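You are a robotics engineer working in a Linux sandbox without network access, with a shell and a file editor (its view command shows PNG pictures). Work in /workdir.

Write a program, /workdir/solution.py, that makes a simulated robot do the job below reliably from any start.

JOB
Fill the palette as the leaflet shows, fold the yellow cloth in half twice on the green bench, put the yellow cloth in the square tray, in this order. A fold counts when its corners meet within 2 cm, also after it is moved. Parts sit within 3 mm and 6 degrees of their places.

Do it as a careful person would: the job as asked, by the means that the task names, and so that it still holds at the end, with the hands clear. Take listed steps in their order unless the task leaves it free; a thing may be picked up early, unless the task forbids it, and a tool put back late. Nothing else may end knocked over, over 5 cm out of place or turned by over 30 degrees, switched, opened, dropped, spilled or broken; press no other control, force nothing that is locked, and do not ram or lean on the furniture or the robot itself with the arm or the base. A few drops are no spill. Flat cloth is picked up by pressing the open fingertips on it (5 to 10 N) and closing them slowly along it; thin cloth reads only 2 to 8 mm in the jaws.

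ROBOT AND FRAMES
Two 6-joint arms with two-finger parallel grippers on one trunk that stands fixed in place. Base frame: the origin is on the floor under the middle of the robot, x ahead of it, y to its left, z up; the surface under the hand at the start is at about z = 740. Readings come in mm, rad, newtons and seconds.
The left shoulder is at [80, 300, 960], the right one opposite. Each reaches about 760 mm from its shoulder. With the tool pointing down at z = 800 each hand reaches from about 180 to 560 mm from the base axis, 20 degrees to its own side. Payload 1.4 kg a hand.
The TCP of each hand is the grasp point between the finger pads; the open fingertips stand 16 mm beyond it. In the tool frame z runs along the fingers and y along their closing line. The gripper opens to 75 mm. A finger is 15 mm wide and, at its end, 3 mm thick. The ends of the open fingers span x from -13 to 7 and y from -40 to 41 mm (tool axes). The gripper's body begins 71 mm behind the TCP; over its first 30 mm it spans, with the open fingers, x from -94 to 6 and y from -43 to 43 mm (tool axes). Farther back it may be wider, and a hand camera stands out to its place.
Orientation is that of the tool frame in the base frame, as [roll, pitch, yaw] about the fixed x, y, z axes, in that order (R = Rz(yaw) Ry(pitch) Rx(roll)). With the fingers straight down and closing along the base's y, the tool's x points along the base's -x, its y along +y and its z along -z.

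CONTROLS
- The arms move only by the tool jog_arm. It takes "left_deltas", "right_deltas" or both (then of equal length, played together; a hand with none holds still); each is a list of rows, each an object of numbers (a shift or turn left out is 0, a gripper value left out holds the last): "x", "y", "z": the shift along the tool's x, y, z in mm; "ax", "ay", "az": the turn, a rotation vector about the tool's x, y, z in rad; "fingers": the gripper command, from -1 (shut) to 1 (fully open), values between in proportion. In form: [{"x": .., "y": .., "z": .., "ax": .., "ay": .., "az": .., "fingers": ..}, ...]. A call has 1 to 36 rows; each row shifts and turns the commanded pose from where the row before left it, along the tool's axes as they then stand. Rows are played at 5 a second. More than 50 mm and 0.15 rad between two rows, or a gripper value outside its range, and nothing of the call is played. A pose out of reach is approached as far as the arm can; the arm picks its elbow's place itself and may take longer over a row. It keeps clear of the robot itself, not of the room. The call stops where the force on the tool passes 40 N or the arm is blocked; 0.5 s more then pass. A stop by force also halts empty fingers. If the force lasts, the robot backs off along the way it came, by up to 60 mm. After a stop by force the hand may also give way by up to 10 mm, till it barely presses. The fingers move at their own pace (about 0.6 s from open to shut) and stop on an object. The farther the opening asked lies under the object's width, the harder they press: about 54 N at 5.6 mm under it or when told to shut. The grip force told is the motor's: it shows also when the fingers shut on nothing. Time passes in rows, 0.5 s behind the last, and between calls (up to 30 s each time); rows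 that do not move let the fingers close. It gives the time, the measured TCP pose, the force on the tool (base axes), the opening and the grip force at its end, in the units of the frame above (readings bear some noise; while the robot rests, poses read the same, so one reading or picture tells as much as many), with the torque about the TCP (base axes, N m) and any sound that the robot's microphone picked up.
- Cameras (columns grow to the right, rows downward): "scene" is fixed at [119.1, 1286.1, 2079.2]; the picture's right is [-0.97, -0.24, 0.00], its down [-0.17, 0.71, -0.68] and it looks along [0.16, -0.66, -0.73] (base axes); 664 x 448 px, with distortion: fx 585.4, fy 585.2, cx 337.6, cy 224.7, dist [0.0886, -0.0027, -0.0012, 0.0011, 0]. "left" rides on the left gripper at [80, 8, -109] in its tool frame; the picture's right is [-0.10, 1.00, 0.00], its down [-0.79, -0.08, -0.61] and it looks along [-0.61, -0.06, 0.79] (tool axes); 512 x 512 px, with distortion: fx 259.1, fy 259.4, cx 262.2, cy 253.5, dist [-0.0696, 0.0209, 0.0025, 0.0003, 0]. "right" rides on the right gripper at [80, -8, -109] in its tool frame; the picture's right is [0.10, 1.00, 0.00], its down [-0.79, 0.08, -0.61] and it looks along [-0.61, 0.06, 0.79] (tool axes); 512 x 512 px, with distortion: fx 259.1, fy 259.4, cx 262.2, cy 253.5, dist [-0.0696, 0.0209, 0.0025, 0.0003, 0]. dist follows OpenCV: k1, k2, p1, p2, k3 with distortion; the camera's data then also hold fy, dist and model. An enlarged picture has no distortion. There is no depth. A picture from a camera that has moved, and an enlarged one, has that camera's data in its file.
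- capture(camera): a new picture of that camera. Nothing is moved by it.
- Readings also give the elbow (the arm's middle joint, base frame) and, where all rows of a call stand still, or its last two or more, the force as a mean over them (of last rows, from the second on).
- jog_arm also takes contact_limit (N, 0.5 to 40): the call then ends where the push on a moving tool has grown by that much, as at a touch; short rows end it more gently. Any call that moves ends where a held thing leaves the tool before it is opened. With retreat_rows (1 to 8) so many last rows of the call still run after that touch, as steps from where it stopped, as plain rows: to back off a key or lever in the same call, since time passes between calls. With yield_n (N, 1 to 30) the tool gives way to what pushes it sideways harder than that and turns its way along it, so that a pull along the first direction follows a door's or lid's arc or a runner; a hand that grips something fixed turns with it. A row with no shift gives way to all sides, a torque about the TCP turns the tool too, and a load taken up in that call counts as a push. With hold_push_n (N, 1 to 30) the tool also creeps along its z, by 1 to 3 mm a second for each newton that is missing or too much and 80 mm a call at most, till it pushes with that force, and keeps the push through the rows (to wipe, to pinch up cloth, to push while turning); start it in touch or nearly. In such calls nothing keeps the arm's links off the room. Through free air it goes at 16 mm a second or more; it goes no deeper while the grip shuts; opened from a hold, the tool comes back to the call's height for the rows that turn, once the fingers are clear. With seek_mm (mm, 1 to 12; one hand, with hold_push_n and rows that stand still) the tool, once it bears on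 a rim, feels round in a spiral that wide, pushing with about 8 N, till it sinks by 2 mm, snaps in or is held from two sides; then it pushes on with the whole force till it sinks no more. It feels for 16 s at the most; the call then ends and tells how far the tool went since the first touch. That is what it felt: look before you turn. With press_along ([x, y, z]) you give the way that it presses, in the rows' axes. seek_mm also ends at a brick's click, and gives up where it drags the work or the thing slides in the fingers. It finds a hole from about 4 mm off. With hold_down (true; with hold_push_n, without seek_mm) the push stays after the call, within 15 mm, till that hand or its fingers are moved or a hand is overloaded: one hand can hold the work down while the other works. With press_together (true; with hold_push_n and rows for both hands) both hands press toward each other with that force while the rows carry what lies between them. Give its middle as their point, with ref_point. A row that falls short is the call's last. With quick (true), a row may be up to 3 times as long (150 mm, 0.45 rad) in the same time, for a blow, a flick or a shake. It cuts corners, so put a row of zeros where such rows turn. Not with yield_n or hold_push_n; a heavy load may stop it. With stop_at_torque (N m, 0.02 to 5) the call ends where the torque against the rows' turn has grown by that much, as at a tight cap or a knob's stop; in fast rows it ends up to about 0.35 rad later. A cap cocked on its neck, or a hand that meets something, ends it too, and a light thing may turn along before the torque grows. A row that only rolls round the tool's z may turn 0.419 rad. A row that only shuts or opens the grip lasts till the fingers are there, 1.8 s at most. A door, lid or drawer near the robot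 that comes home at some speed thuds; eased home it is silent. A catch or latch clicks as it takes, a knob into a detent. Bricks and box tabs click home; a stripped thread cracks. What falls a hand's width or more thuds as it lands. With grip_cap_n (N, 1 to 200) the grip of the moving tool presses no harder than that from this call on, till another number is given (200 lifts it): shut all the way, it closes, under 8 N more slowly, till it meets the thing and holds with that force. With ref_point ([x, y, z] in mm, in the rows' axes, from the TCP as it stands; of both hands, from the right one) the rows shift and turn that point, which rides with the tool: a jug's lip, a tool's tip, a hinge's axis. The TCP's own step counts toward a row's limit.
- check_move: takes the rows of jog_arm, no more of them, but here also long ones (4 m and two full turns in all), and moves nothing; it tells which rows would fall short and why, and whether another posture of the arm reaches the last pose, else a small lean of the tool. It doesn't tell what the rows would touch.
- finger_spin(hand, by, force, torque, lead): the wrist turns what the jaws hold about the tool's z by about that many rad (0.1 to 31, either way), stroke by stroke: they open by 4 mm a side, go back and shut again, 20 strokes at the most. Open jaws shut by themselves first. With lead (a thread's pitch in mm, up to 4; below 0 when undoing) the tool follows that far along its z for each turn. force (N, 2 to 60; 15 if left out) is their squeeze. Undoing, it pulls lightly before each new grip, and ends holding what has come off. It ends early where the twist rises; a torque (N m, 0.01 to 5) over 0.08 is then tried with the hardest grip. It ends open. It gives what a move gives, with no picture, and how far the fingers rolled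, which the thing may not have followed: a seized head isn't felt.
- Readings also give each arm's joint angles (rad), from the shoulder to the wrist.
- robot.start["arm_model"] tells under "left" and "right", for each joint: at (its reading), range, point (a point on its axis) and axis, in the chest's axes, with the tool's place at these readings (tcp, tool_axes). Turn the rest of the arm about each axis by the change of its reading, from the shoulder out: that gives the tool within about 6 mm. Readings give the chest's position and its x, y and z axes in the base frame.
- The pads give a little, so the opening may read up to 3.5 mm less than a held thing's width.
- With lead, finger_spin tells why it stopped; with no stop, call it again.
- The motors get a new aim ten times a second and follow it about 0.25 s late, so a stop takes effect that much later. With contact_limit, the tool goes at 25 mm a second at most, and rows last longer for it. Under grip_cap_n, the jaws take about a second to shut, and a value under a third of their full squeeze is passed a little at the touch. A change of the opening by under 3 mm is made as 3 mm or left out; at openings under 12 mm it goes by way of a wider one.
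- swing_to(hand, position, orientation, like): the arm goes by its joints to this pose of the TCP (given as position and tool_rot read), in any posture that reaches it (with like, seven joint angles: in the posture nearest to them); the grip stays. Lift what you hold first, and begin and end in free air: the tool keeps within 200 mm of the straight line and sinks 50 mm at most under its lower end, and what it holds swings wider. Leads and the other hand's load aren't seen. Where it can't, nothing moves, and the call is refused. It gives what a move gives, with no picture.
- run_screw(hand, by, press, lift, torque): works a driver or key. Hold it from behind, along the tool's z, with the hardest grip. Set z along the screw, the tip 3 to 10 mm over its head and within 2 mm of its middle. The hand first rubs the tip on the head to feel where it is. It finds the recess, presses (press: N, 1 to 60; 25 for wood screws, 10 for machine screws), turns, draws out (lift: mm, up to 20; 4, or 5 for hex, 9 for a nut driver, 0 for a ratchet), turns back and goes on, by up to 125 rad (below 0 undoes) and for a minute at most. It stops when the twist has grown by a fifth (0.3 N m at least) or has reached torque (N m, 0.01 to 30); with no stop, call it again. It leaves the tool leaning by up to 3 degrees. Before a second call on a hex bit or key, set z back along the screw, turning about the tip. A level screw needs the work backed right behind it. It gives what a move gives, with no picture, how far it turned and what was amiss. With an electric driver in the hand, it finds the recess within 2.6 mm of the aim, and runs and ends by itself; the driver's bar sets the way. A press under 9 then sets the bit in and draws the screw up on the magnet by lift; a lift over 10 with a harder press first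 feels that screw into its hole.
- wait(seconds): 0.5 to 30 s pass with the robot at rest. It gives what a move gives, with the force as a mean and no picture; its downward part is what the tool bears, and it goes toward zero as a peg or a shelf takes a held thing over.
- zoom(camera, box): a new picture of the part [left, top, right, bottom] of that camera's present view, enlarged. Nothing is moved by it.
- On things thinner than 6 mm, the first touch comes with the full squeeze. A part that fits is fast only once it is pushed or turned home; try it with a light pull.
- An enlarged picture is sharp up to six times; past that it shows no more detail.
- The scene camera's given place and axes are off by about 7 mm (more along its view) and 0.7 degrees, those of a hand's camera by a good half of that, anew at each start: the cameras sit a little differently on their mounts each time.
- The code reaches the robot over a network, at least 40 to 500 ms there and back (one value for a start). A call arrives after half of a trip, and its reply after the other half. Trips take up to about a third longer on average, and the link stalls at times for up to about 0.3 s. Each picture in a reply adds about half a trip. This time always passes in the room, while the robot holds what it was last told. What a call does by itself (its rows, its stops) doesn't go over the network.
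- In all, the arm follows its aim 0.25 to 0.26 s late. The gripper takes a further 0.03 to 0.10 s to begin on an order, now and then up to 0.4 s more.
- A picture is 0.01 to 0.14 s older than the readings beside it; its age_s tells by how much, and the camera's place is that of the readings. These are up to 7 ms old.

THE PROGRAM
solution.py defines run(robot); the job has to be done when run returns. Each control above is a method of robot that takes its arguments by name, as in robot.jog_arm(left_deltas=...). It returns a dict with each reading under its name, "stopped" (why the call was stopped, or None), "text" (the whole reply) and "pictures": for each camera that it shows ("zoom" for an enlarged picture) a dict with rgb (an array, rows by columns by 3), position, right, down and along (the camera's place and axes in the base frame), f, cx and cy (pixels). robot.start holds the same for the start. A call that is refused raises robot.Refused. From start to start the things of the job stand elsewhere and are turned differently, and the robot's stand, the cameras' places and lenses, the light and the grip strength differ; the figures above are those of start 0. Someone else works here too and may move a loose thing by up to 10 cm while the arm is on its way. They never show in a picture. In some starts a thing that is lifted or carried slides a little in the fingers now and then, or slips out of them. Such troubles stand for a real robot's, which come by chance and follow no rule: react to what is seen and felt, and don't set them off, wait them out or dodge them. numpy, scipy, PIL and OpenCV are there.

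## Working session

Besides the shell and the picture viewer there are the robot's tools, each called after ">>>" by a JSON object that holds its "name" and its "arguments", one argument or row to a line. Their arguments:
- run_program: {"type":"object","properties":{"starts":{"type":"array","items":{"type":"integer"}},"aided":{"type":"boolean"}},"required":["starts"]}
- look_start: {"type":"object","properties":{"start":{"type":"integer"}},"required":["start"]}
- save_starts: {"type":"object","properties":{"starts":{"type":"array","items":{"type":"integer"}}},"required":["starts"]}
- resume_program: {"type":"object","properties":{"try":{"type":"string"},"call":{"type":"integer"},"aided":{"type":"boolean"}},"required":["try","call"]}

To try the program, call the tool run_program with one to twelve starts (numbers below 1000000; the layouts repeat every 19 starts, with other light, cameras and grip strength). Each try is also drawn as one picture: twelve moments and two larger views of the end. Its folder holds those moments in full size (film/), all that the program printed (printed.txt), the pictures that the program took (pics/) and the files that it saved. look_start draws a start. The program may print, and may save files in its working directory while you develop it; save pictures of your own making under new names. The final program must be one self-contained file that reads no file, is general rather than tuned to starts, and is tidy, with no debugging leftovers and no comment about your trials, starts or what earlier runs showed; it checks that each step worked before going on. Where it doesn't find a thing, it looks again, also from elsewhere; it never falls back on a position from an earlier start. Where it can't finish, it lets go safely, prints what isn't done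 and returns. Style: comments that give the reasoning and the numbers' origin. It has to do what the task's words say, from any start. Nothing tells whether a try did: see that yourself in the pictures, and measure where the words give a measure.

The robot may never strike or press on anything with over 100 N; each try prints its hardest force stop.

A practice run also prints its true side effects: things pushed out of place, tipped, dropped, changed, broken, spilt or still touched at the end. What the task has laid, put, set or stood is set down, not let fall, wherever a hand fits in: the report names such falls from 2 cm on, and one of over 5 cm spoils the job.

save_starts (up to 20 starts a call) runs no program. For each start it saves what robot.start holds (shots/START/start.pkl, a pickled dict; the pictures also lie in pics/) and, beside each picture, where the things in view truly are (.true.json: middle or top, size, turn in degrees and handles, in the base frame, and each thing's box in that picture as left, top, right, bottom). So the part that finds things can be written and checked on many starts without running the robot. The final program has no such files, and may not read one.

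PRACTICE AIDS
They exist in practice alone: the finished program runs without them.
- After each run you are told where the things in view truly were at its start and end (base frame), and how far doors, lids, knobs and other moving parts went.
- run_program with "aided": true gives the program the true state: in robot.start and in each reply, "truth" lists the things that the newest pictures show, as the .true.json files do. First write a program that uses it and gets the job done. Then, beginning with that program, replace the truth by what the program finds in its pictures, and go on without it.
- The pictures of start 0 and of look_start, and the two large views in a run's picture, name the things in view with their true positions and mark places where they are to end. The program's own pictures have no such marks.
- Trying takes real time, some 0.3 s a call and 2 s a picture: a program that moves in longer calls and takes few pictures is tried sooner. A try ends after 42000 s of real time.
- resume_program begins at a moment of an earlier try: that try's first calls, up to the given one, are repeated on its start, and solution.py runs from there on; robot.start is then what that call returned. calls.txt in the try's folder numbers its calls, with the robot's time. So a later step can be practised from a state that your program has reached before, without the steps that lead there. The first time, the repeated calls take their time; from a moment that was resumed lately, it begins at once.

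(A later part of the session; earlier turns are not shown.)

```bash
cd /workdir && cat src/10_base.py; cat exp/dev3.py
```

```text
import cv2
import numpy as np
from scipy import ndimage
from scipy.optimize import least_squares
from scipy.spatial.transform import Rotation

# Lengths are in mm and angles in rad. A pose is a 4 x 4 matrix in the base frame.
DEG = np.pi / 180
UP = np.array([0.0, 0.0, 1.0])
BENCH = 740.0  # height of the bench top; the calibration takes it as its datum


class GiveUp(Exception):
    """A step can't be done."""


class Disturbed(Exception):
    """A move didn't run as planned; the step has to look again and start over."""


# ------------------------------------------------------------------ geometry

def rot_x(a):
    c, s = np.cos(a), np.sin(a)
    return np.array([[1, 0, 0], [0, c, -s], [0, s, c]])


def rot_y(a):
    c, s = np.cos(a), np.sin(a)
    return np.array([[c, 0, s], [0, 1, 0], [-s, 0, c]])


def rot_z(a):
    c, s = np.cos(a), np.sin(a)
    return np.array([[c, -s, 0], [s, c, 0], [0, 0, 1]])


def rot(vector):
    return cv2.Rodrigues(np.array(vector, float))[0]


def rot_vector(R):
    return Rotation.from_matrix(R).as_rotvec()


def pose(p=(0, 0, 0), R=np.eye(3)):
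    T = np.eye(4)
    T[:3, :3], T[:3, 3] = R, p
    return T


def inverse(T):
    return pose(-T[:3, :3].T @ T[:3, 3], T[:3, :3].T)


def apply(T, points):
    return np.asarray(points, float) @ T[:3, :3].T + T[:3, 3]


def shifted(T, by):
    return pose(T[:3, 3] + by, T[:3, :3])


def norm(v):
    return np.linalg.norm(v, axis=-1)


def unit(v):
    v = np.asarray(v, float)
    return v / np.maximum(norm(v), 1e-9)[..., None]


def heading(v):
    return np.arctan2(v[1], v[0])


def level(angle):
    """The level unit vector with that heading."""
    return np.array([np.cos(angle), np.sin(angle), 0.0])


def wrap(angle):
    return (angle + np.pi) % (2 * np.pi) - np.pi


def at_height(xy, z):
    return np.array([xy[0], xy[1], z], float)


def hand_down(yaw, lean=0.0, toward=None):
    """Fingers down with the camera looking along `yaw`, then leant so that they point `toward` a heading."""
    toward = yaw if toward is None else toward
    return rot_z(toward) @ rot_y(-lean) @ rot_z(yaw - toward) @ rot_y(np.pi)


# ------------------------------------------------------------------ the arms

# Link lengths of robot.start["arm_model"], brought to zero angles. Joints: base yaw, three
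# parallel pitches, wrist yaw, roll. The left arm is the mirror image of the right one.
UPPER_ARM, FOREARM, WRIST, SHOULDER_OUT = 264.0, np.array([-60.0, 0, 245.0]), 74.0, 20.0
WRIST_TO_TCP = np.array([44.0, 0, 166.3])
# The joints' ranges. The arm is straight at an elbow angle of 0.24 rad; near that it jitters and may flip.
JOINT_LOW = np.array([-2.5, -1.53, 0.45, -1.53, -1.53, -2.05])
JOINT_HIGH = np.array([2.5, 2.05, 3.05, 1.53, 1.53, 2.05])
ROW_MM, ROW_RAD, CALL_ROWS = 45.0, 0.135, 36  # just inside the limits of jog_arm
ROW_JOINT = 0.16  # what a joint follows in one row without falling behind
STIFFNESS = np.array([80, 80, 80, 10, 10, 10.0])  # N m/rad, from the torque that is read for a joint's lag
JAW = 75.0
# What the calibration expects of an arm (see Arm.set_errors), and the spread about it.
USUAL_ERRORS = np.r_[np.zeros(6), np.array([0.3, 0.1, 0.9]) * DEG, np.zeros(9)]
ERROR_SPREAD = np.r_[np.array([0.7, 0.6, 0.6, 2.0, 2.0, 3.0, 0.3, 0.3, 0.3]) * DEG,
                     np.full(3, 4.0), np.full(3, 0.4 * DEG), np.full(3, 4.0)]


def hand_points(opening):
    """Outermost points of a hand (tool axes): four of the fingertips, then finger roots, camera and wrist motors."""
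    tip, root = opening / 2 + 2.5, max(43, opening / 2 + 30)
    return np.array([[x, side * y, z] for x, y, z in
                     [(6, tip, 16), (-4, tip, 16), (10, root, -68), (-94, root, -68), (98, 22, -95), (98, 22, -130),
                      (-95, 45, -170), (5, 45, -170), (-95, 45, -280), (5, 45, -280)] for side in (-1, 1)], float)


class Arm:
    """Kinematics of one arm, and the map between the poses that are read and the true ones."""

    def __init__(self, name, start):
        self.name = name
        self.side = 1 if name == "left" else -1
        self.base = np.array([60.0, 300.0 * self.side, 960.0])
        self.update(start)
        self.aim = self.read                # the commanded pose, in the terms of the readings
        self.opening = self.width           # the commanded opening
        self.given_mount = inverse(self.read) @ camera_pose(start["pictures"][name])
        self.white_balance = np.ones(3, np.float32)
        self.set_errors(USUAL_ERRORS)
        self.lens = View(start["pictures"][name], self)

    def update(self, reply):
        turn = Rotation.from_euler("xyz", reply[self.name + "_tool_rot"]).as_matrix()
        self.read = pose(reply[self.name + "_position"], turn)
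        self.width = reply[self.name + "_gripper_width"]
        self.force = np.array(reply[self.name + "_ft_force"])

    def set_errors(self, errors):
        """Six joint zero errors, three sags, the camera's shift and turn, and the TCP's error amid its work space."""
        self.errors = errors
        middle = self.joints(pose(self.base + [330, 0, -160], hand_down(0)))
        self.offset = errors[15:18] + (self.forward(middle) - self.forward(middle + self.bend(middle)))[:3, 3]
        self.mount = pose(self.given_mount[:3, 3] + errors[9:12], rot(errors[12:15]) @ self.given_mount[:3, :3])

    def bend(self, q):
        """How far the links stand from their motors: a zero error, and a sag that grows with the lever."""
        upper, fore, hand = np.sin(q[1]), np.sin(q[1] + q[2] - 0.24), np.sin(q[1] + q[2] + q[3])
        levers = [0, upper + 0.6 * fore + 0.2 * hand - 0.8, fore + 0.3 * hand - 0.9, hand, 0, 0]
        return self.errors[:6] + np.r_[0, self.errors[6:9], 0, 0] * levers

    def forward(self, q):
        pitch = np.cumsum(q[1:4])
        wrist = (rot_y(pitch[0]) @ UP * UPPER_ARM + rot_y(pitch[1]) @ FOREARM
                 + rot_y(pitch[2]) @ UP * WRIST + [SHOULDER_OUT, 0, 0])
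        R = rot_z(q[0]) @ rot_y(pitch[2]) @ rot_x(q[4]) @ rot_z(q[5])
        return pose(self.base + rot_z(q[0]) @ wrist + R @ WRIST_TO_TCP, R)

    def joints(self, T):
        """The elbow-up joint angles of a pose; too far away, they are those of the straight arm."""
        wrist = T[:3, 3] - T[:3, :3] @ WRIST_TO_TCP - self.base
        yaw = heading(wrist)
        M = rot_z(-yaw) @ T[:3, :3]
        pitch = np.arctan2(M[0, 2], M[2, 2]) % (2 * np.pi)
        out = norm(wrist[:2]) - SHOULDER_OUT - WRIST * np.sin(pitch)
        up = wrist[2] - WRIST * np.cos(pitch)
        fore = norm(FOREARM)
        bow = np.arccos(np.clip((out ** 2 + up ** 2 - UPPER_ARM ** 2 - fore ** 2) / (2 * UPPER_ARM * fore), -1, 1))
        shoulder = np.arctan2(out, up) - np.arctan2(fore * np.sin(bow), UPPER_ARM + fore * np.cos(bow))
        elbow = bow + np.arctan2(-FOREARM[0], FOREARM[2])
        return np.array([yaw, shoulder, elbow, pitch - shoulder - elbow,
                         -np.arcsin(np.clip(M[1, 2], -1, 1)), np.arctan2(M[1, 0], M[1, 1])])

    def true_of(self, read):
        q = self.joints(read)
        return shifted(self.forward(q + self.bend(q)), self.offset)

    def motors_for(self, T):
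        q = self.joints(shifted(T, -self.offset))
        return q - self.bend(q - self.bend(q))

    def read_of(self, T):
        return self.forward(self.motors_for(T))

    def slack(self, T):
        """How far (rad) the nearest joint is from its end at a true pose; below 0 it is out of reach."""
        q = self.joints(shifted(T, -self.offset))
        both = np.array([q, q - self.bend(q)])  # the links have their stops, the motors their ranges
        # Near the straight arm, the elbow turns about three times as fast as the other joints.
        return min((both - JOINT_LOW).min(), (JOINT_HIGH - both).min(), (q[2] - JOINT_LOW[2]) / 3)

    def within_reach(self, T):
        """A waypoint in free air, or the nearest that the joints allow."""
        if self.slack(T) > 0.02:
            return T
        q = np.clip(self.joints(shifted(T, -self.offset)), JOINT_LOW + 0.12, JOINT_HIGH - 0.12)
        return shifted(self.forward(q), self.offset)

    @property
    def pose(self):
        return self.true_of(self.read)

    @property
    def goal(self):
        """The true pose that the present command stands for."""
        return self.true_of(self.aim)

    def between(self, start, q_end, share):
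        """A straight line for the TCP, with the turn of a move by joints, which never winds the wrist up."""
        q_start = self.joints(start)
        by_joints = self.forward(q_start + share * (q_end - q_start))
        straight = pose((1 - share) * start[:3, 3] + share * self.forward(q_end)[:3, 3], by_joints[:3, :3])
        for part in np.linspace(1, 0, 11):
            T = shifted(by_joints, part * (straight[:3, 3] - by_joints[:3, 3]))
            q = self.joints(T)
            if np.all(q > JOINT_LOW) and np.all(q < JOINT_HIGH):
                break
        return T


class Rig:
    """The robot: moves in true poses, and pictures with true camera poses."""

    def __init__(self, robot):
        self.robot = robot
        self.left, self.right = Arm("left", robot.start), Arm("right", robot.start)
        self.arms = (self.left, self.right)
        self.moved = False

    def other(self, arm):
        return self.right if arm is self.left else self.left

    def take(self, reply):
        for arm in self.arms:
            arm.update(reply)
        return reply

    def wait(self, seconds=0.5):
        self.take(self.robot.wait(seconds=seconds))

    def rest(self):
        """Waits till the hands stand still. Once they were seen to swing, one calm reading may be chance."""
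        needed = int(self.moved)
        for _ in range(12):
            if needed == 0:
                break
            before = [arm.read for arm in self.arms]
            self.wait()
            gone = max(norm(arm.read[:3, 3] - T[:3, 3]) for arm, T in zip(self.arms, before))
            needed = needed - 1 if gone < 0.5 else 1 + (gone > 1.5)
        self.moved = False

    def send(self, rows, **options):
        """Plays rows ({arm: list}); gives why they were stopped, or None."""
        self.moved = True
        for first in range(0, len(next(iter(rows.values()))), CALL_ROWS):
            deltas = {arm.name + "_deltas": part[first:first + CALL_ROWS] for arm, part in rows.items()}
            reply = self.take(self.robot.jog_arm(**deltas, **options))
            if reply["stopped"] or "out of reach" in reply["text"]:
                return reply["stopped"] or "the hand fell short"
        return None

    def play(self, paths, step=ROW_MM, opening=None, loaded=False, **options):
        """Moves the arms together through true poses ({arm: [poses]}), `step` mm a row at most.

        `opening` holds for the whole move, or is a list with one for each pose. `loaded` tells
        that the hands are meant to end held back by something.
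        """
        aims, openings = {arm: [arm.aim] for arm in paths}, []
        for index, ends in enumerate(zip(*paths.values())):
            if any(arm.slack(T) < 0 for arm, T in zip(paths, ends)):
                raise Disturbed("a pose is out of reach")
            goals = [arm.motors_for(T) for arm, T in zip(paths, ends)]
            count = 1
            while True:
                legs = [[aims[arm][-1]] + [arm.between(aims[arm][-1], q, (i + 1) / count) for i in range(count)]
                        for arm, q in zip(paths, goals)]
                steps = [inverse(a) @ b for leg in legs for a, b in zip(leg, leg[1:])]
                turns = [np.abs(np.diff([arm.joints(T) for T in leg], axis=0)).max() for arm, leg in zip(paths, legs)]
                excess = max(max(norm(d[:3, 3]) / step, norm(rot_vector(d[:3, :3])) / ROW_RAD) for d in steps)
                excess = max(excess, min(max(turns) / ROW_JOINT, 30 / count)) / (3 if options.get("quick") else 1)
                if excess <= 1:
                    break
                count = int(np.ceil(count * excess))
            for arm, leg in zip(paths, legs):
                aims[arm] += leg[1:]
            openings += [opening[index] if np.ndim(opening) else opening] * count
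        rows = {arm: [] for arm in aims}
        for arm, chain in aims.items():
            for a, b, width in zip(chain, chain[1:], openings):
                arm.opening, d = arm.opening if width is None else width, inverse(a) @ b
                rows[arm].append(row(d[:3, 3], rot_vector(d[:3, :3]), arm.opening))
        stopped = self.send(rows, **options)
        for arm, chain in aims.items():
            # The robot doesn't tell its command, and shifts it at stops and after pressing. In free
            # air the tool rests within 5 mm of it, so the readings draw the belief back.
            miss = inverse(chain[-1]) @ arm.read
            share = 1.0 if stopped else 0.0 if loaded else 1.0 if norm(miss[:3, 3]) > 7 else 0.4
            arm.aim = chain[-1] @ pose(share * miss[:3, 3], rot(share * rot_vector(miss[:3, :3])))
        return stopped

    def move_both(self, paths, **options):
        stopped = self.play(paths, **options)
        if stopped:
            raise Disturbed(stopped)

    def move(self, arm, *path, **options):
        self.move_both({arm: list(path)}, **options)

    def settle(self, goals, within=1.5, tries=4):
        """Takes out what the joints' friction leaves between the hands and their poses ({arm: pose})."""
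        for _ in range(tries):
            off = {arm: [T] for arm, T in goals.items() if norm(T[:3, 3] - arm.pose[:3, 3]) > within}
            if not off:
                return
            for arm in off:
                arm.aim = arm.read
            self.move_both(off)

    def fingers(self, arms, opening, rows=1, **options):
        """Brings the jaws to an opening, evenly over so many rows."""
        steps = {arm: [{"fingers": finger_command(w)} for w in np.linspace(arm.opening, opening, rows + 1)[1:]] for arm in arms}
        for arm in arms:
            arm.opening = opening
        return self.send(steps, **options)

    def look(self, arm, point=None, span=None):
        """A picture of a hand's camera; with a point, enlarged so that it is `span` mm wide there."""
        self.rest()  # a picture is older than the pose that comes with it
        if point is None:
            picture = self.robot.capture(camera=arm.name)["pictures"][arm.name]
        else:
            local = apply(inverse(arm.pose @ arm.mount), point)
            half = np.clip(span / 2 * arm.lens.focal[0] / norm(local), 43, 255)
            middle = np.clip(arm.lens.pixels(local), half, 512 - half)
            box = [int(v) for v in (*(middle - half), *(middle + half))]
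            picture = self.robot.zoom(camera=arm.name, box=box)["pictures"]["zoom"]
        arm.read = camera_pose(picture) @ inverse(arm.given_mount)
        return View(picture, arm)


def finger_command(opening):
    return float(np.clip(2 * opening / JAW - 1, -1, 1))


def row(shift, turn, opening):
    return dict(zip(("x", "y", "z", "ax", "ay", "az", "fingers"), map(float, [*shift, *turn, finger_command(opening)])))


def camera_pose(picture):
    axes = np.column_stack([picture["right"], picture["down"], picture["along"]])
    return pose(picture["position"], Rotation.from_matrix(axes).as_matrix())


# ---- dev helpers
import pickle,time,os,traceback
np.set_printoptions(precision=1,suppress=True,linewidth=200)
LOG=[]; TAG=['']; _D=dict(centre=[0,0,0],yaw=0,tilt=0,own_corners=[[0,0,0]]*4,lies_open=0,top_z=0); TRUTH={k:dict(_D) for k in ('yellow cloth','square tray','china palette','no paint')}; LIMIT=[6000,60,6500]; TROUBLES=[0]; T0=time.time()
class Spy:
    def __init__(s,robot): s.r=robot; s.start=robot.start; s.Refused=robot.Refused; s.time=robot.start.get('time',0); s.note(robot.start); s.last=robot.start
    def note(s,r):
        for t in r.get('truth') or []:
            if 'centre' in t: TRUTH[t['name']]=t
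        s.time=r.get('time',s.time); s.last=r
        if 'time' in r: s.reading=r
    def __getattr__(s,n):
        f=getattr(s.r,n)
        def g(**k):
            s.calls=s.__dict__.get('calls',0)+1
            if s.time-s.start.get('time',0)>LIMIT[0] or time.time()-T0>LIMIT[2]: raise KeyboardInterrupt('watchdog time')
            if TROUBLES[0]>LIMIT[1]: raise KeyboardInterrupt('watchdog troubles')
            r=f(**k); s.note(r)
            if 'time' in r and 'yellow cloth' in TRUTH: print(s.calls,TAG[0],r['time'],r['left_position'],r['right_position'],r['left_gripper_width'],r['right_gripper_width'],r['left_ft_force'][2],r['right_ft_force'][2],TRUTH['yellow cloth']['own_corners'],file=open('trace.txt','a'))
            odd=[x for x in r if len(x)>22 and 'joint' not in x and 'times' not in x]
            if odd or r.get('stopped'): note('  call',s.calls,n,r.get('stopped'),[(x,r[x]) for x in odd])
            return r
        return g
_look=Rig.look
def look(self,arm,*a):
    v=_look(self,arm,*a)
    LOG.append(dict(cam=arm.name,tag=TAG[0],pic=dict(rgb=v.rgb,f=v.focal[0],fy=v.focal[1],cx=v.centre[0],cy=v.centre[1],dist=v.dist),read=v.read,width=v.width,errors=arm.errors.copy(),given=arm.given_mount,wb=arm.white_balance,
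        truth={k:dict(t) for k,t in TRUTH.items()},time=self.robot.time,call=self.robot.__dict__.get('calls',0),poses={a.name:a.pose for a in self.arms},widths={a.name:a.width for a in self.arms}))
    v.index=len(LOG)-1
    return v
Rig.look=look
class Jpg:
    def __init__(s,a): s.b=cv2.imencode('.jpg',np.ascontiguousarray(a),[cv2.IMWRITE_JPEG_QUALITY,93,cv2.IMWRITE_JPEG_SAMPLING_FACTOR,cv2.IMWRITE_JPEG_SAMPLING_FACTOR_444])[1]
    def __reduce__(s): return cv2.imdecode,(s.b,1)
def save(**k): pickle.dump([dict(l,pic=dict(l['pic'],rgb=Jpg(l['pic']['rgb']))) for l in LOG],open('log.pkl','wb')); pickle.dump(k,open('state.pkl','wb'))
def true_pose(name):
    t=TRUTH[name]; return pose(t['centre'],rot_z(t['yaw']*DEG))
START=int(os.path.basename(os.getcwd()).split('start')[-1].split('_')[0]) if 'start' in os.path.basename(os.getcwd()) else -1
def scene(rig,box=None,tag=None):
    p=(rig.robot.capture(camera='scene')['pictures']['scene'] if box is None else rig.robot.zoom(camera='scene',box=box)['pictures']['zoom'])
    LOG.append(dict(cam='scene',tag=tag or TAG[0],pic=p,truth={k:dict(t) for k,t in TRUTH.items()},time=rig.robot.time,call=rig.robot.calls))
def scene_at(rig,p,size=500,tag=None):
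    c=rig.robot.start['pictures']['scene']
    q=apply(inverse(camera_pose(c)),p); u=q[:2]/q[2]*c['f']+[c['cx'],c['cy']]; h=size/2/q[2]*c['f']
    u=np.clip(u,h,[664-h,448-h]); scene(rig,[int(u[0]-h),int(u[1]-h),int(u[0]+h),int(u[1]+h)],tag)
def own(): return np.array(TRUTH['yellow cloth']['own_corners'])
STATE={}
def note(*a):
    TROUBLES[0]+=str(a[0]).startswith('TROUBLE'); print(*a,file=open('notes.txt','a'))
def pan_errs(pans):
    o=[]
    for p in pans:
        tn=min([k for k in TRUTH if 'paint' in k],key=lambda k:norm(p.middle-TRUTH[k]['centre'])); u=TRUTH[tn]
        o.append(f"{p.hue}/{tn.split()[0]} {p.middle-u['centre']} {np.arccos(p.pose[2,2])/DEG:.0f}/{u['tilt']} {p.shade:.2f}")
    return o
def report(tag):
    C=own(); t=TRUTH['yellow cloth']; D=sorted(norm(C[i]-C[j]) for i in range(4) for j in range(i))
    note(tag,C.astype(int).tolist(),'d',np.round(D).astype(int),t['lies_open'],t['top_z'])
    return D
IDX=[0,1,2,3]
_report=report
def report(tag):
    C=own()
    if tag=='  back':
        o=np.argsort(C[:,2]); h,t=sorted(o[:2],key=lambda i:-C[i,1]),sorted(o[2:],key=lambda i:-C[i,1]); IDX[:]=[h[0],t[0],t[1],h[1]]
    if not IDX or TAG[0].startswith('round'): return _report(tag)
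    C=C[IDX]; t=TRUTH['yellow cloth']; D=sorted(norm(C[i]-C[j]) for i in range(4) for j in range(i)); I=lambda v:np.round(v).astype(int).tolist()
    if D[-1]>200: note(tag,'L1',I(C[0]),'2-1',I(C[1]-C[0]),'| L4',I(C[3]),'3-4',I(C[2]-C[3]),'d',I([norm(C[1]-C[0]),norm(C[2]-C[3])]),'top',t['top_z'],'log',len(LOG))
    else: note(tag,'L1',I(C[0]),'2',I(C[1]-C[0]),'3',I(C[2]-C[0]),'4',I(C[3]-C[0]),'max',I(D[-1]),'top',t['top_z'],'log',len(LOG))
    return D
def trouble(e): note('TROUBLE',e,[(f.name,f.lineno) for f in traceback.extract_tb(e.__traceback__)][1:])
def DEV_HELD(arm): return apply(inverse(arm.pose),own()[IDX][2:]).round().astype(int).tolist()

STORY=[]
def gaps_true():
    C=own(); return sorted(norm(C[i]-C[j]) for i in range(4) for j in range(i))
def DEV_GAP(gaps):
    D=gaps_true(); report('   true'); STORY.append('%s[%s|%d]'%(TAG[0][:2],'/'.join('%.0f'%g for g in gaps),D[-1] if D[-1]<150 else D[1]))
def DEV_SEEN(F):
    c=F.cloth; f=c.frame(); TAG[0]='round' if not F.folded else 'look'; report('SEEN'); TAG[0]='look'
    note('  area %.2f'%(c.area/SIDE**2),c.whole,norm(f-np.roll(f,1,0)),'call',F.rig.robot.calls,'log',len(LOG),'t',F.rig.robot.time,'real',round(time.time()-T0))
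    for k in c.corners: note('    ',k.point[:2],'h %.0f doubt %.1f true %.0f'%(k.height,k.doubt,norm(own()[:,:2]-k.point[:2]).min()))
def _mark(cls,name,letter):
    f=getattr(cls,name)
    def g(*a,**k):
        STORY.append(letter)
        try: return f(*a,**k)
        except Disturbed: STORY.append('!'); raise
    setattr(cls,name,g)
for _n,_l in (('spread','s'),('fetch','fetch'),('open_up','open'),('fold_once','F1'),('fold_again','F2'),('put_in_tray','T')): _mark(Folder,_n,_l)
_plan=Folder.plan_room
def _plan_room(F): STORY.append('pans(t%d,r%d,tr%d)'%(F.rig.robot.time,time.time()-T0,TROUBLES[0])); _plan(F)
Folder.plan_room=_plan_room
def setup(robot,fresh=False):
    "rig with the calibration cached for this start"
    robot=Spy(robot); f=f'/workdir/cal/{START}.pkl'
    if os.path.exists(f) and not fresh:
        c=pickle.load(open(f,'rb'))
        if 'left' not in robot.start.get('pictures',{}) or 'right' not in robot.start['pictures']:
            robot.start=dict(robot.wait(seconds=.5)); robot.start['pictures']={n:dict(p,rgb=np.zeros((512,512,3),'u1')) for n,p in c['pics'].items()}
        rig=Rig(robot)
        for a in rig.arms: a.given_mount=c[a.name]['given']; a.set_errors(c[a.name]['errors']); a.white_balance=c[a.name]['wb']
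        return rig,c['pal']
    rig=Rig(robot); TAG[0]='cal'; pal=calibrate(rig)
    pics={n:{k:v for k,v in robot.start['pictures'][n].items() if k!='rgb'} for n in ('left','right')}
    c={a.name:dict(given=a.given_mount,errors=a.errors,wb=a.white_balance) for a in rig.arms}|dict(pal=pal,pics=pics)
    pickle.dump(c,open('cal.pkl','wb'))
    try: pickle.dump(c,open(f,'wb'))
    except Exception as e: print('cannot cache',e)
    return rig,pal
def dev_clear(F):
    "carries pans that lie in the cloth's place onto the palette"
    rig=F.rig; a=rig.left; k=0
    for n,t in list(TRUTH.items()):
        if 'paint pan' not in n or t['centre'][1]>F.place[1]+SIDE/2+32 or F.bench.grid.sample(F.bench.to_cloth,np.array([t['centre']]))[0]<1 or t['centre'][1]>F.palette[1,3]-112 and t['centre'][1]>F.place[1]+SIDE/2+20: continue
        p=np.array(t['centre'],float); T=stance(F.bench,a,at_height(p,max(744,t['foot_top_z'][1]-12)),t['yaw']*DEG)
        if T is None: continue
        rig.move(a,above(a,BENCH+70),above(a,BENCH+70,T),shifted(T,UP*25),opening=42); rig.play({a:[T]},step=15); rig.fingers([a],0)
        rig.play({a:[above(a,BENCH+70),leaning(a,apply(F.palette,[-60+45*(k%3),25-50*(k//3),0])*[1,1,0]+UP*(BENCH+70),0),leaning(a,apply(F.palette,[-60+45*(k%3),25-50*(k//3),0])*[1,1,0]+UP*(BENCH+24),0)]}); rig.fingers([a],45); k+=1
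    rig.move(a,above(a)); note('cleared',k)

RNG=np.random.default_rng(START+1000*int(os.path.basename(os.getcwd())[:3]) if START>=0 else 0)
def say(tag):
    "true corner offsets into the story"
    C=own()[IDX]; I=lambda v:','.join('%d'%round(x) for x in v); D=gaps_true(); report(tag)
    STORY.append('\n %s '%tag+('%s | %s'%(I(C[1]-C[0]),I(C[2]-C[3])) if D[-1]>150 else '%s | %s | %s = %d'%(I(C[1]-C[0]),I(C[2]-C[0]),I(C[3]-C[0]),D[-1])))
def ready(rig,pal):
    F=Folder(rig,pal); F.plan_room(); dev_clear(F); F.move_tray(F.tray_aside,22,.14); return F
def until(F,done,rounds):
    for _ in range(rounds):
        if done(): return True
        try: F.advance(False)
        except Disturbed as e: trouble(e); F.put_down()
    return done()
def run(robot):
    rig=None
    try:
        rig,pal=setup(robot); main(rig,pal)
    except (Exception,KeyboardInterrupt) as e:
        tb=traceback.extract_tb(e.__traceback__); print('EXC',repr(e)[:150],[(f.name,f.lineno) for f in tb][1:])
    finally:
        print(' '.join(STORY),'| real',round(time.time()-T0),file=open('story.txt','w')); save()
```

```bash
cd /workdir && for s in 2 6 9 10 14 19 21 25 28 38 44 47; do echo "== $s"; grep -E "^(DROPPED|drop|iron|   pressed|   swept|  IRON|fold2|FOLD2)" runs/057_start$s/notes.txt | cut -c1-170 | head -11; done
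```

```text
== 2
DROPPED L1 [286, 220, 756] 2-1 [7, 2, 4] | L4 [276, -88, 745] 3-4 [15, 3, 4] d [8, 16] top 762.0 log 28
drop L1 [286, 220, 756] 2-1 [7, 2, 4] | L4 [276, -88, 745] 3-4 [15, 3, 4] d [8, 16] top 762.0 log 28
   pressed L1 [286, 220, 756] 2-1 [7, 2, 4] | L4 [276, -88, 745] 3-4 [15, 3, 4] d [8, 16] top 762.0 log 29
  IRON left tilt 0.02 0.02 -0.043 force 6 down [ 1.  -0.2  4.1] slid [-12.1  -2.3   1.9] None lean 0.02
   swept L1 [268, 223, 741] 2-1 [1, 0, 4] | L4 [276, -89, 744] 3-4 [16, 2, 5] d [4, 17] top 762.0 log 29
   pressed L1 [261, 222, 748] 2-1 [1, -1, 4] | L4 [278, -90, 744] 3-4 [15, 3, 5] d [4, 16] top 760.0 log 31
  IRON right tilt 0.02 0.019 -0.013 force 6 down [0.7 0.8 2.1] slid [-18.8   1.9   0.9] None lean 0.02
   swept L1 [265, 226, 748] 2-1 [1, 0, 5] | L4 [245, -89, 742] 3-4 [13, 2, 2] d [5, 13] top 756.0 log 31
iron0.02 L1 [267, 226, 749] 2-1 [1, 0, 5] | L4 [234, -86, 746] 3-4 [8, 2, 1] d [5, 8] top 757.0 log 32
FOLD2 L1 [267, 224, 741] 2 [1, 2, 1] 3 [-7, 11, 2] 4 [-8, 2, 6] max 13 top 764.0 log 41
fold2 L1 [267, 224, 741] 2 [1, 2, 1] 3 [-7, 11, 2] 4 [-8, 2, 6] max 13 top 764.0 log 42
== 6
DROPPED L1 [282, 209, 749] 2-1 [3, 1, 0] | L4 [263, -103, 741] 3-4 [8, 2, 3] d [3, 9] top 754.0 log 28
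drop L1 [282, 209, 749] 2-1 [3, 1, 0] | L4 [263, -103, 741] 3-4 [8, 2, 3] d [3, 9] top 754.0 log 28
   pressed L1 [281, 209, 747] 2-1 [3, 1, 0] | L4 [263, -103, 741] 3-4 [8, 2, 3] d [3, 9] top 754.0 log 29
  IRON left tilt 0.02 0.022 -0.032 force 6 down [-1.  -0.8  3.5] slid [-13.8  -2.1   1.3] None lean 0.02
   swept L1 [263, 210, 743] 2-1 [0, -1, 2] | L4 [265, -105, 741] 3-4 [8, 3, 3] d [2, 9] top 754.0 log 29
   pressed L1 [257, 209, 747] 2-1 [-1, 0, 2] | L4 [266, -105, 741] 3-4 [8, 2, 3] d [2, 9] top 754.0 log 31
  IRON right tilt 0.02 0.014 -0.025 force 6 down [1.  1.7 0.8] slid [-18.    2.2   0.9] None lean 0.02
   swept L1 [260, 210, 747] 2-1 [-2, 0, 2] | L4 [248, -105, 741] 3-4 [0, 3, 4] d [3, 5] top 751.0 log 31
iron0.02 L1 [261, 211, 747] 2-1 [-2, -1, 2] | L4 [240, -104, 741] 3-4 [1, 3, 2] d [3, 4] top 750.0 log 32
FOLD2 L1 [255, 208, 744] 2 [0, 1, 2] 3 [1, 12, 17] 4 [-1, -15, 19] max 27 top 764.0 log 41
fold2 L1 [255, 208, 744] 2 [0, 1, 2] 3 [1, 12, 17] 4 [-1, -15, 19] max 27 top 764.0 log 42
== 9
DROPPED L1 [264, 199, 748] 2-1 [14, 1, -5] | L4 [284, -115, 742] 3-4 [13, 6, 5] d [15, 15] top 760.0 log 28
drop L1 [264, 199, 748] 2-1 [14, 1, -5] | L4 [284, -115, 742] 3-4 [13, 6, 5] d [15, 15] top 760.0 log 28
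   pressed L1 [264, 199, 747] 2-1 [14, 1, -4] | L4 [284, -115, 742] 3-4 [13, 6, 5] d [15, 15] top 760.0 log 29
  IRON left tilt 0.05 0.052 0.001 force 6 down [ 0.5 -0.2  4.6] slid [-15.   -2.8   0.8] None lean 0.05
   swept L1 [243, 200, 741] 2-1 [19, 1, 0] | L4 [285, -115, 742] 3-4 [9, 9, 4] d [19, 13] top 756.0 log 29
   pressed L1 [239, 198, 746] 2-1 [18, 3, -3] | L4 [285, -114, 742] 3-4 [8, 8, 3] d [18, 12] top 756.0 log 31
  IRON right tilt 0.05 0.048 -0.006 force 6 down [-0.   0.7  2.9] slid [-15.2  -1.2  -0.5] None lean 0.05
   swept L1 [236, 193, 746] 2-1 [18, 3, -3] | L4 [303, -116, 744] 3-4 [1, 5, 0] d [18, 5] top 756.0 log 31
iron0.05 L1 [237, 193, 746] 2-1 [16, 4, -3] | L4 [293, -116, 743] 3-4 [2, 6, 1] d [17, 6] top 756.0 log 32
== 10
DROPPED L1 [288, 211, 754] 2-1 [3, 3, 2] | L4 [283, -95, 743] 3-4 [20, 1, 3] d [5, 20] top 761.0 log 28
drop L1 [288, 211, 754] 2-1 [3, 3, 2] | L4 [283, -95, 743] 3-4 [20, 1, 3] d [5, 20] top 761.0 log 28
   pressed L1 [288, 211, 754] 2-1 [3, 3, 2] | L4 [283, -95, 743] 3-4 [20, 1, 3] d [5, 20] top 761.0 log 29
  IRON left tilt 0.02 0.016 -0.038 force 6 down [-0.2  0.1  3.7] slid [-13.6  -4.8   1.7] None lean 0.02
   swept L1 [265, 210, 744] 2-1 [-1, -1, 2] | L4 [285, -100, 743] 3-4 [20, 3, 3] d [2, 20] top 762.0 log 29
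   pressed L1 [261, 208, 749] 2-1 [-1, 0, 2] | L4 [285, -101, 745] 3-4 [21, 4, 1] d [2, 21] top 762.0 log 31
  IRON right tilt 0.02 0.019 -0.016 force 6 down [1.7 2.5 0.1] slid [-18.3   3.7   1.2] None lean 0.02
   swept L1 [264, 210, 750] 2-1 [-1, 1, 2] | L4 [255, -98, 741] 3-4 [-1, 7, 1] d [2, 7] top 758.0 log 31
iron0.02 L1 [265, 212, 750] 2-1 [0, 1, 2] | L4 [244, -97, 742] 3-4 [1, 7, 1] d [2, 7] top 758.0 log 32
FOLD2 L1 [260, 212, 745] 2 [-2, 0, 2] 3 [-1, 7, 4] 4 [5, -1, 8] max 11 top 760.0 log 41
fold2 L1 [260, 212, 745] 2 [-2, 0, 2] 3 [-1, 7, 4] 4 [5, -1, 8] max 11 top 760.0 log 42
== 14
DROPPED L1 [274, 208, 757] 2-1 [3, 4, 4] | L4 [276, -95, 747] 3-4 [7, 2, 2] d [6, 8] top 761.0 log 28
drop L1 [274, 208, 757] 2-1 [3, 4, 4] | L4 [276, -95, 747] 3-4 [7, 2, 2] d [6, 8] top 761.0 log 28
   pressed L1 [274, 208, 757] 2-1 [2, 4, 3] | L4 [276, -95, 747] 3-4 [7, 2, 2] d [5, 8] top 760.0 log 29
  IRON left tilt 0.02 0.024 -0.034 force 6 down [ 0.2 -0.4  3.9] slid [-13.   -1.9   1.3] None lean 0.02
   swept L1 [249, 209, 755] 2-1 [3, 1, 6] | L4 [280, -95, 747] 3-4 [6, 3, 2] d [7, 7] top 761.0 log 29
   pressed L1 [223, 207, 754] 2-1 [3, 12, 3] | L4 [282, -89, 745] 3-4 [5, 6, 0] d [13, 8] top 757.0 log 31
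  IRON right tilt 0.02 0.025 -0.012 force 6 down [ 1.1 -0.3  2. ] slid [-16.7   1.3   0.8] None lean 0.02
   swept L1 [224, 210, 753] 2-1 [3, 10, 3] | L4 [266, -87, 741] 3-4 [-3, 9, 1] d [11, 10] top 756.0 log 31
iron0.02 L1 [224, 211, 753] 2-1 [3, 10, 3] | L4 [260, -91, 743] 3-4 [-3, 12, 0] d [11, 12] top 757.0 log 32
== 19
DROPPED L1 [284, 208, 749] 2-1 [0, -1, 2] | L4 [275, -104, 741] 3-4 [8, 2, 4] d [2, 9] top 755.0 log 28
drop L1 [284, 208, 749] 2-1 [0, -1, 2] | L4 [275, -104, 741] 3-4 [8, 2, 4] d [2, 9] top 755.0 log 28
   pressed L1 [284, 208, 749] 2-1 [1, -1, 2] | L4 [275, -104, 741] 3-4 [8, 2, 4] d [2, 9] top 755.0 log 29
  IRON left tilt 0.05 0.046 0.002 force 6 down [ 1.3 -1.4  3.6] slid [-17.9   1.1  -0.7] None lean 0.05
   swept L1 [296, 213, 745] 2-1 [-2, -2, 0] | L4 [274, -102, 741] 3-4 [8, 2, 4] d [3, 9] top 756.0 log 29
   pressed L1 [292, 212, 746] 2-1 [-2, -1, 1] | L4 [274, -102, 744] 3-4 [7, 2, 2] d [2, 8] top 754.0 log 31
  IRON right tilt 0.05 0.045 -0.006 force 6 down [1.  0.7 1.7] slid [-17.4   1.1  -0.5] None lean 0.05
   swept L1 [290, 209, 745] 2-1 [-2, -1, 1] | L4 [289, -107, 741] 3-4 [2, 1, 2] d [2, 3] top 752.0 log 31
iron0.05 L1 [290, 209, 746] 2-1 [-1, -1, 1] | L4 [282, -106, 741] 3-4 [3, 1, 2] d [2, 4] top 752.0 log 32
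FOLD2 L1 [293, 216, 742] 2 [-1, 1, 2] 3 [-4, 2, 9] 4 [-4, -15, 14] max 21 top 778.0 log 41
fold2 L1 [293, 216, 742] 2 [-1, 1, 2] 3 [-4, 2, 9] 4 [-4, -15, 14] max 21 top 778.0 log 42
== 21
DROPPED L1 [278, 213, 751] 2-1 [11, 1, -3] | L4 [280, -102, 741] 3-4 [11, 5, 7] d [11, 14] top 759.0 log 28
drop L1 [278, 213, 751] 2-1 [11, 1, -3] | L4 [280, -102, 741] 3-4 [11, 5, 7] d [11, 14] top 759.0 log 28
   pressed L1 [278, 213, 751] 2-1 [11, 1, -3] | L4 [280, -102, 741] 3-4 [11, 5, 7] d [11, 14] top 759.0 log 29
  IRON left tilt 0.05 0.045 -0.006 force 6 down [ 1.2 -0.7  4.2] slid [-16.1  -1.1   0.2] None lean 0.05
   swept L1 [285, 217, 741] 2-1 [-1, -2, 0] | L4 [280, -99, 741] 3-4 [9, 5, 6] d [2, 12] top 757.0 log 29
   pressed L1 [280, 216, 745] 2-1 [-1, 0, 3] | L4 [280, -99, 741] 3-4 [9, 5, 6] d [3, 12] top 757.0 log 31
  IRON right tilt 0.05 0.052 0.009 force 6 down [0.1 0.8 1.4] slid [-16.6  -0.1  -0.1] None lean 0.05
   swept L1 [278, 211, 745] 2-1 [-1, 0, 2] | L4 [296, -105, 741] 3-4 [1, 3, 2] d [2, 4] top 748.0 log 31
iron0.05 L1 [278, 211, 745] 2-1 [-1, 0, 3] | L4 [289, -103, 741] 3-4 [0, 4, 2] d [3, 4] top 749.0 log 32
FOLD2 L1 [281, 211, 741] 2 [0, 1, 2] 3 [-3, 14, 2] 4 [0, 0, 18] max 21 top 760.0 log 41
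fold2 L1 [281, 211, 741] 2 [0, 1, 2] 3 [-3, 14, 2] 4 [0, 0, 18] max 21 top 760.0 log 42
== 25
DROPPED L1 [278, 178, 742] 2-1 [4, 0, 4] | L4 [297, -136, 742] 3-4 [8, 8, 1] d [6, 11] top 757.0 log 28
drop L1 [278, 178, 742] 2-1 [4, 0, 4] | L4 [297, -136, 742] 3-4 [8, 8, 1] d [6, 11] top 757.0 log 28
   pressed L1 [278, 178, 742] 2-1 [4, 0, 5] | L4 [297, -136, 742] 3-4 [8, 8, 1] d [6, 11] top 757.0 log 29
  IRON left tilt 0.05 0.049 -0.007 force 6 down [ 1.4 -0.4  5.1] slid [-17.5  -1.8  -0.8] None lean 0.05
   swept L1 [295, 184, 741] 2-1 [-7, -2, 0] | L4 [294, -131, 742] 3-4 [9, 8, 1] d [7, 12] top 755.0 log 29
   pressed L1 [288, 183, 741] 2-1 [-6, -3, 0] | L4 [294, -131, 742] 3-4 [9, 8, 1] d [7, 12] top 755.0 log 31
  IRON right tilt 0.05 0.051 -0.002 force 6 down [0.1 0.8 0.5] slid [-15.4  -1.3  -0.7] None lean 0.05
   swept L1 [287, 179, 741] 2-1 [-7, -3, 0] | L4 [313, -135, 742] 3-4 [-1, 3, 1] d [8, 3] top 755.0 log 31
iron0.05 L1 [287, 178, 741] 2-1 [-6, -2, 0] | L4 [306, -135, 742] 3-4 [-2, 3, 1] d [6, 4] top 755.0 log 32
FOLD2 L1 [290, 176, 741] 2 [-6, -1, 1] 3 [-14, 5, 4] 4 [-2, -3, 9] max 15 top 762.0 log 41
fold2 L1 [290, 176, 741] 2 [-6, -1, 1] 3 [-14, 5, 4] 4 [-2, -3, 9] max 15 top 762.0 log 42
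== 28
DROPPED L1 [269, 208, 754] 2-1 [7, 15, -3] | L4 [279, -95, 742] 3-4 [5, 8, 1] d [17, 9] top 759.0 log 28
drop L1 [269, 208, 754] 2-1 [7, 15, -3] | L4 [279, -95, 742] 3-4 [5, 8, 1] d [17, 9] top 759.0 log 28
   pressed L1 [270, 208, 755] 2-1 [6, 15, -3] | L4 [279, -95, 742] 3-4 [5, 8, 1] d [16, 9] top 761.0 log 29
  IRON left tilt 0.02 0.021 -0.034 force 6 down [0.3 0.3 4.9] slid [-12.8  -2.6   1.6] None lean 0.02
   swept L1 [247, 210, 744] 2-1 [4, 11, 1] | L4 [282, -98, 742] 3-4 [4, 9, 1] d [12, 10] top 752.0 log 29
   pressed L1 [238, 209, 746] 2-1 [3, 11, 1] | L4 [283, -98, 742] 3-4 [4, 9, 1] d [11, 10] top 753.0 log 31
  IRON right tilt 0.02 0.016 -0.025 force 6 down [0.3 0.4 2.5] slid [-16.4   2.9   0.7] None lean 0.02
   swept L1 [239, 210, 745] 2-1 [4, 10, 2] | L4 [272, -96, 741] 3-4 [-2, 5, 3] d [11, 6] top 754.0 log 31
iron0.02 L1 [240, 211, 745] 2-1 [3, 10, 2] | L4 [261, -98, 742] 3-4 [-1, 7, 1] d [11, 7] top 754.0 log 32
== 38
DROPPED L1 [275, 195, 741] 2-1 [12, 1, 9] | L4 [278, -117, 741] 3-4 [10, 4, 6] d [15, 12] top 760.0 log 28
drop L1 [275, 195, 741] 2-1 [12, 1, 9] | L4 [278, -117, 741] 3-4 [10, 4, 6] d [15, 12] top 760.0 log 28
   pressed L1 [275, 195, 741] 2-1 [12, 3, 7] | L4 [278, -117, 741] 3-4 [10, 4, 6] d [14, 12] top 758.0 log 29
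  IRON left tilt 0.02 0.018 -0.031 force 6 down [-0.3 -0.8  4.5] slid [-15.5  -1.5   1.5] None lean 0.02
   swept L1 [252, 195, 741] 2-1 [-1, 0, 2] | L4 [281, -119, 741] 3-4 [10, 5, 6] d [2, 13] top 758.0 log 29
   pressed L1 [242, 195, 741] 2-1 [0, -1, 1] | L4 [282, -119, 741] 3-4 [9, 6, 6] d [1, 12] top 757.0 log 31
  IRON right tilt 0.02 0.022 -0.027 force 6 down [ 0.2 -0.5  1.8] slid [-14.5   1.8   1.4] None lean 0.02
   swept L1 [244, 194, 741] 2-1 [-1, 0, 1] | L4 [265, -118, 741] 3-4 [2, 2, 7] d [1, 8] top 750.0 log 31
iron0.02 L1 [245, 195, 741] 2-1 [-1, 0, 1] | L4 [257, -118, 741] 3-4 [2, 2, 2] d [1, 3] top 750.0 log 32
== 44
DROPPED L1 [281, 206, 751] 2-1 [2, -2, 0] | L4 [270, -109, 742] 3-4 [6, 8, 2] d [3, 10] top 755.0 log 28
drop L1 [281, 206, 751] 2-1 [2, -2, 0] | L4 [270, -109, 742] 3-4 [6, 8, 2] d [3, 10] top 755.0 log 28
   pressed L1 [281, 205, 752] 2-1 [2, -2, 0] | L4 [270, -109, 742] 3-4 [6, 8, 2] d [3, 10] top 756.0 log 29
  IRON left tilt 0.02 0.019 -0.03 force 6 down [-0.7  0.1  3.6] slid [-13.8  -3.2   1.2] None lean 0.02
   swept L1 [256, 206, 744] 2-1 [2, -3, 1] | L4 [272, -109, 742] 3-4 [5, 7, 2] d [4, 9] top 752.0 log 29
   pressed L1 [250, 204, 748] 2-1 [0, 0, 2] | L4 [273, -110, 742] 3-4 [4, 8, 2] d [2, 9] top 752.0 log 31
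  IRON right tilt 0.02 0.019 -0.017 force 6 down [1.  0.9 0.4] slid [-18.2   2.8   1. ] None lean 0.02
   swept L1 [253, 205, 748] 2-1 [0, 1, 2] | L4 [251, -110, 741] 3-4 [1, 6, 2] d [2, 6] top 753.0 log 31
iron0.02 L1 [254, 206, 748] 2-1 [0, 0, 2] | L4 [243, -109, 743] 3-4 [1, 6, 1] d [2, 6] top 753.0 log 32
FOLD2 L1 [256, 207, 742] 2 [1, 2, 2] 3 [-2, -10, 17] 4 [2, -11, 19] max 22 top 773.0 log 41
fold2 L1 [256, 207, 742] 2 [1, 2, 2] 3 [-2, -10, 17] 4 [2, -11, 19] max 22 top 773.0 log 42
== 47
DROPPED L1 [295, 218, 752] 2-1 [2, 8, -2] | L4 [277, -93, 741] 3-4 [5, 8, 3] d [8, 10] top 753.0 log 28
drop L1 [295, 218, 752] 2-1 [2, 8, -2] | L4 [277, -93, 741] 3-4 [5, 8, 3] d [8, 10] top 753.0 log 28
   pressed L1 [294, 218, 752] 2-1 [2, 8, -1] | L4 [277, -93, 741] 3-4 [5, 8, 3] d [8, 10] top 753.0 log 29
  IRON left tilt 0.05 0.047 0.008 force 6 down [-0.   0.1  4. ] slid [-18.2   0.7  -0.3] None lean 0.05
   swept L1 [308, 223, 748] 2-1 [2, 7, -1] | L4 [275, -88, 741] 3-4 [5, 8, 3] d [7, 10] top 753.0 log 29
   pressed L1 [302, 223, 747] 2-1 [1, 6, 0] | L4 [275, -88, 741] 3-4 [5, 9, 3] d [6, 11] top 753.0 log 31
  IRON right tilt 0.05 0.05 -0.001 force 6 down [-0.5  1.5  2.3] slid [-16.8   0.3  -0.5] None lean 0.05
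   swept L1 [300, 220, 747] 2-1 [1, 6, 0] | L4 [291, -93, 741] 3-4 [1, 6, 2] d [6, 6] top 752.0 log 31
iron0.05 L1 [301, 219, 747] 2-1 [1, 7, 0] | L4 [284, -92, 741] 3-4 [1, 7, 2] d [7, 7] top 752.0 log 32
FOLD2 L1 [300, 213, 743] 2 [-2, 3, 2] 3 [2, 15, 5] 4 [-1, 8, 12] max 16 top 763.0 log 41
fold2 L1 [300, 213, 743] 2 [-2, 3, 2] 3 [2, 15, 5] 4 [-1, 8, 12] max 16 top 763.0 log 42
```

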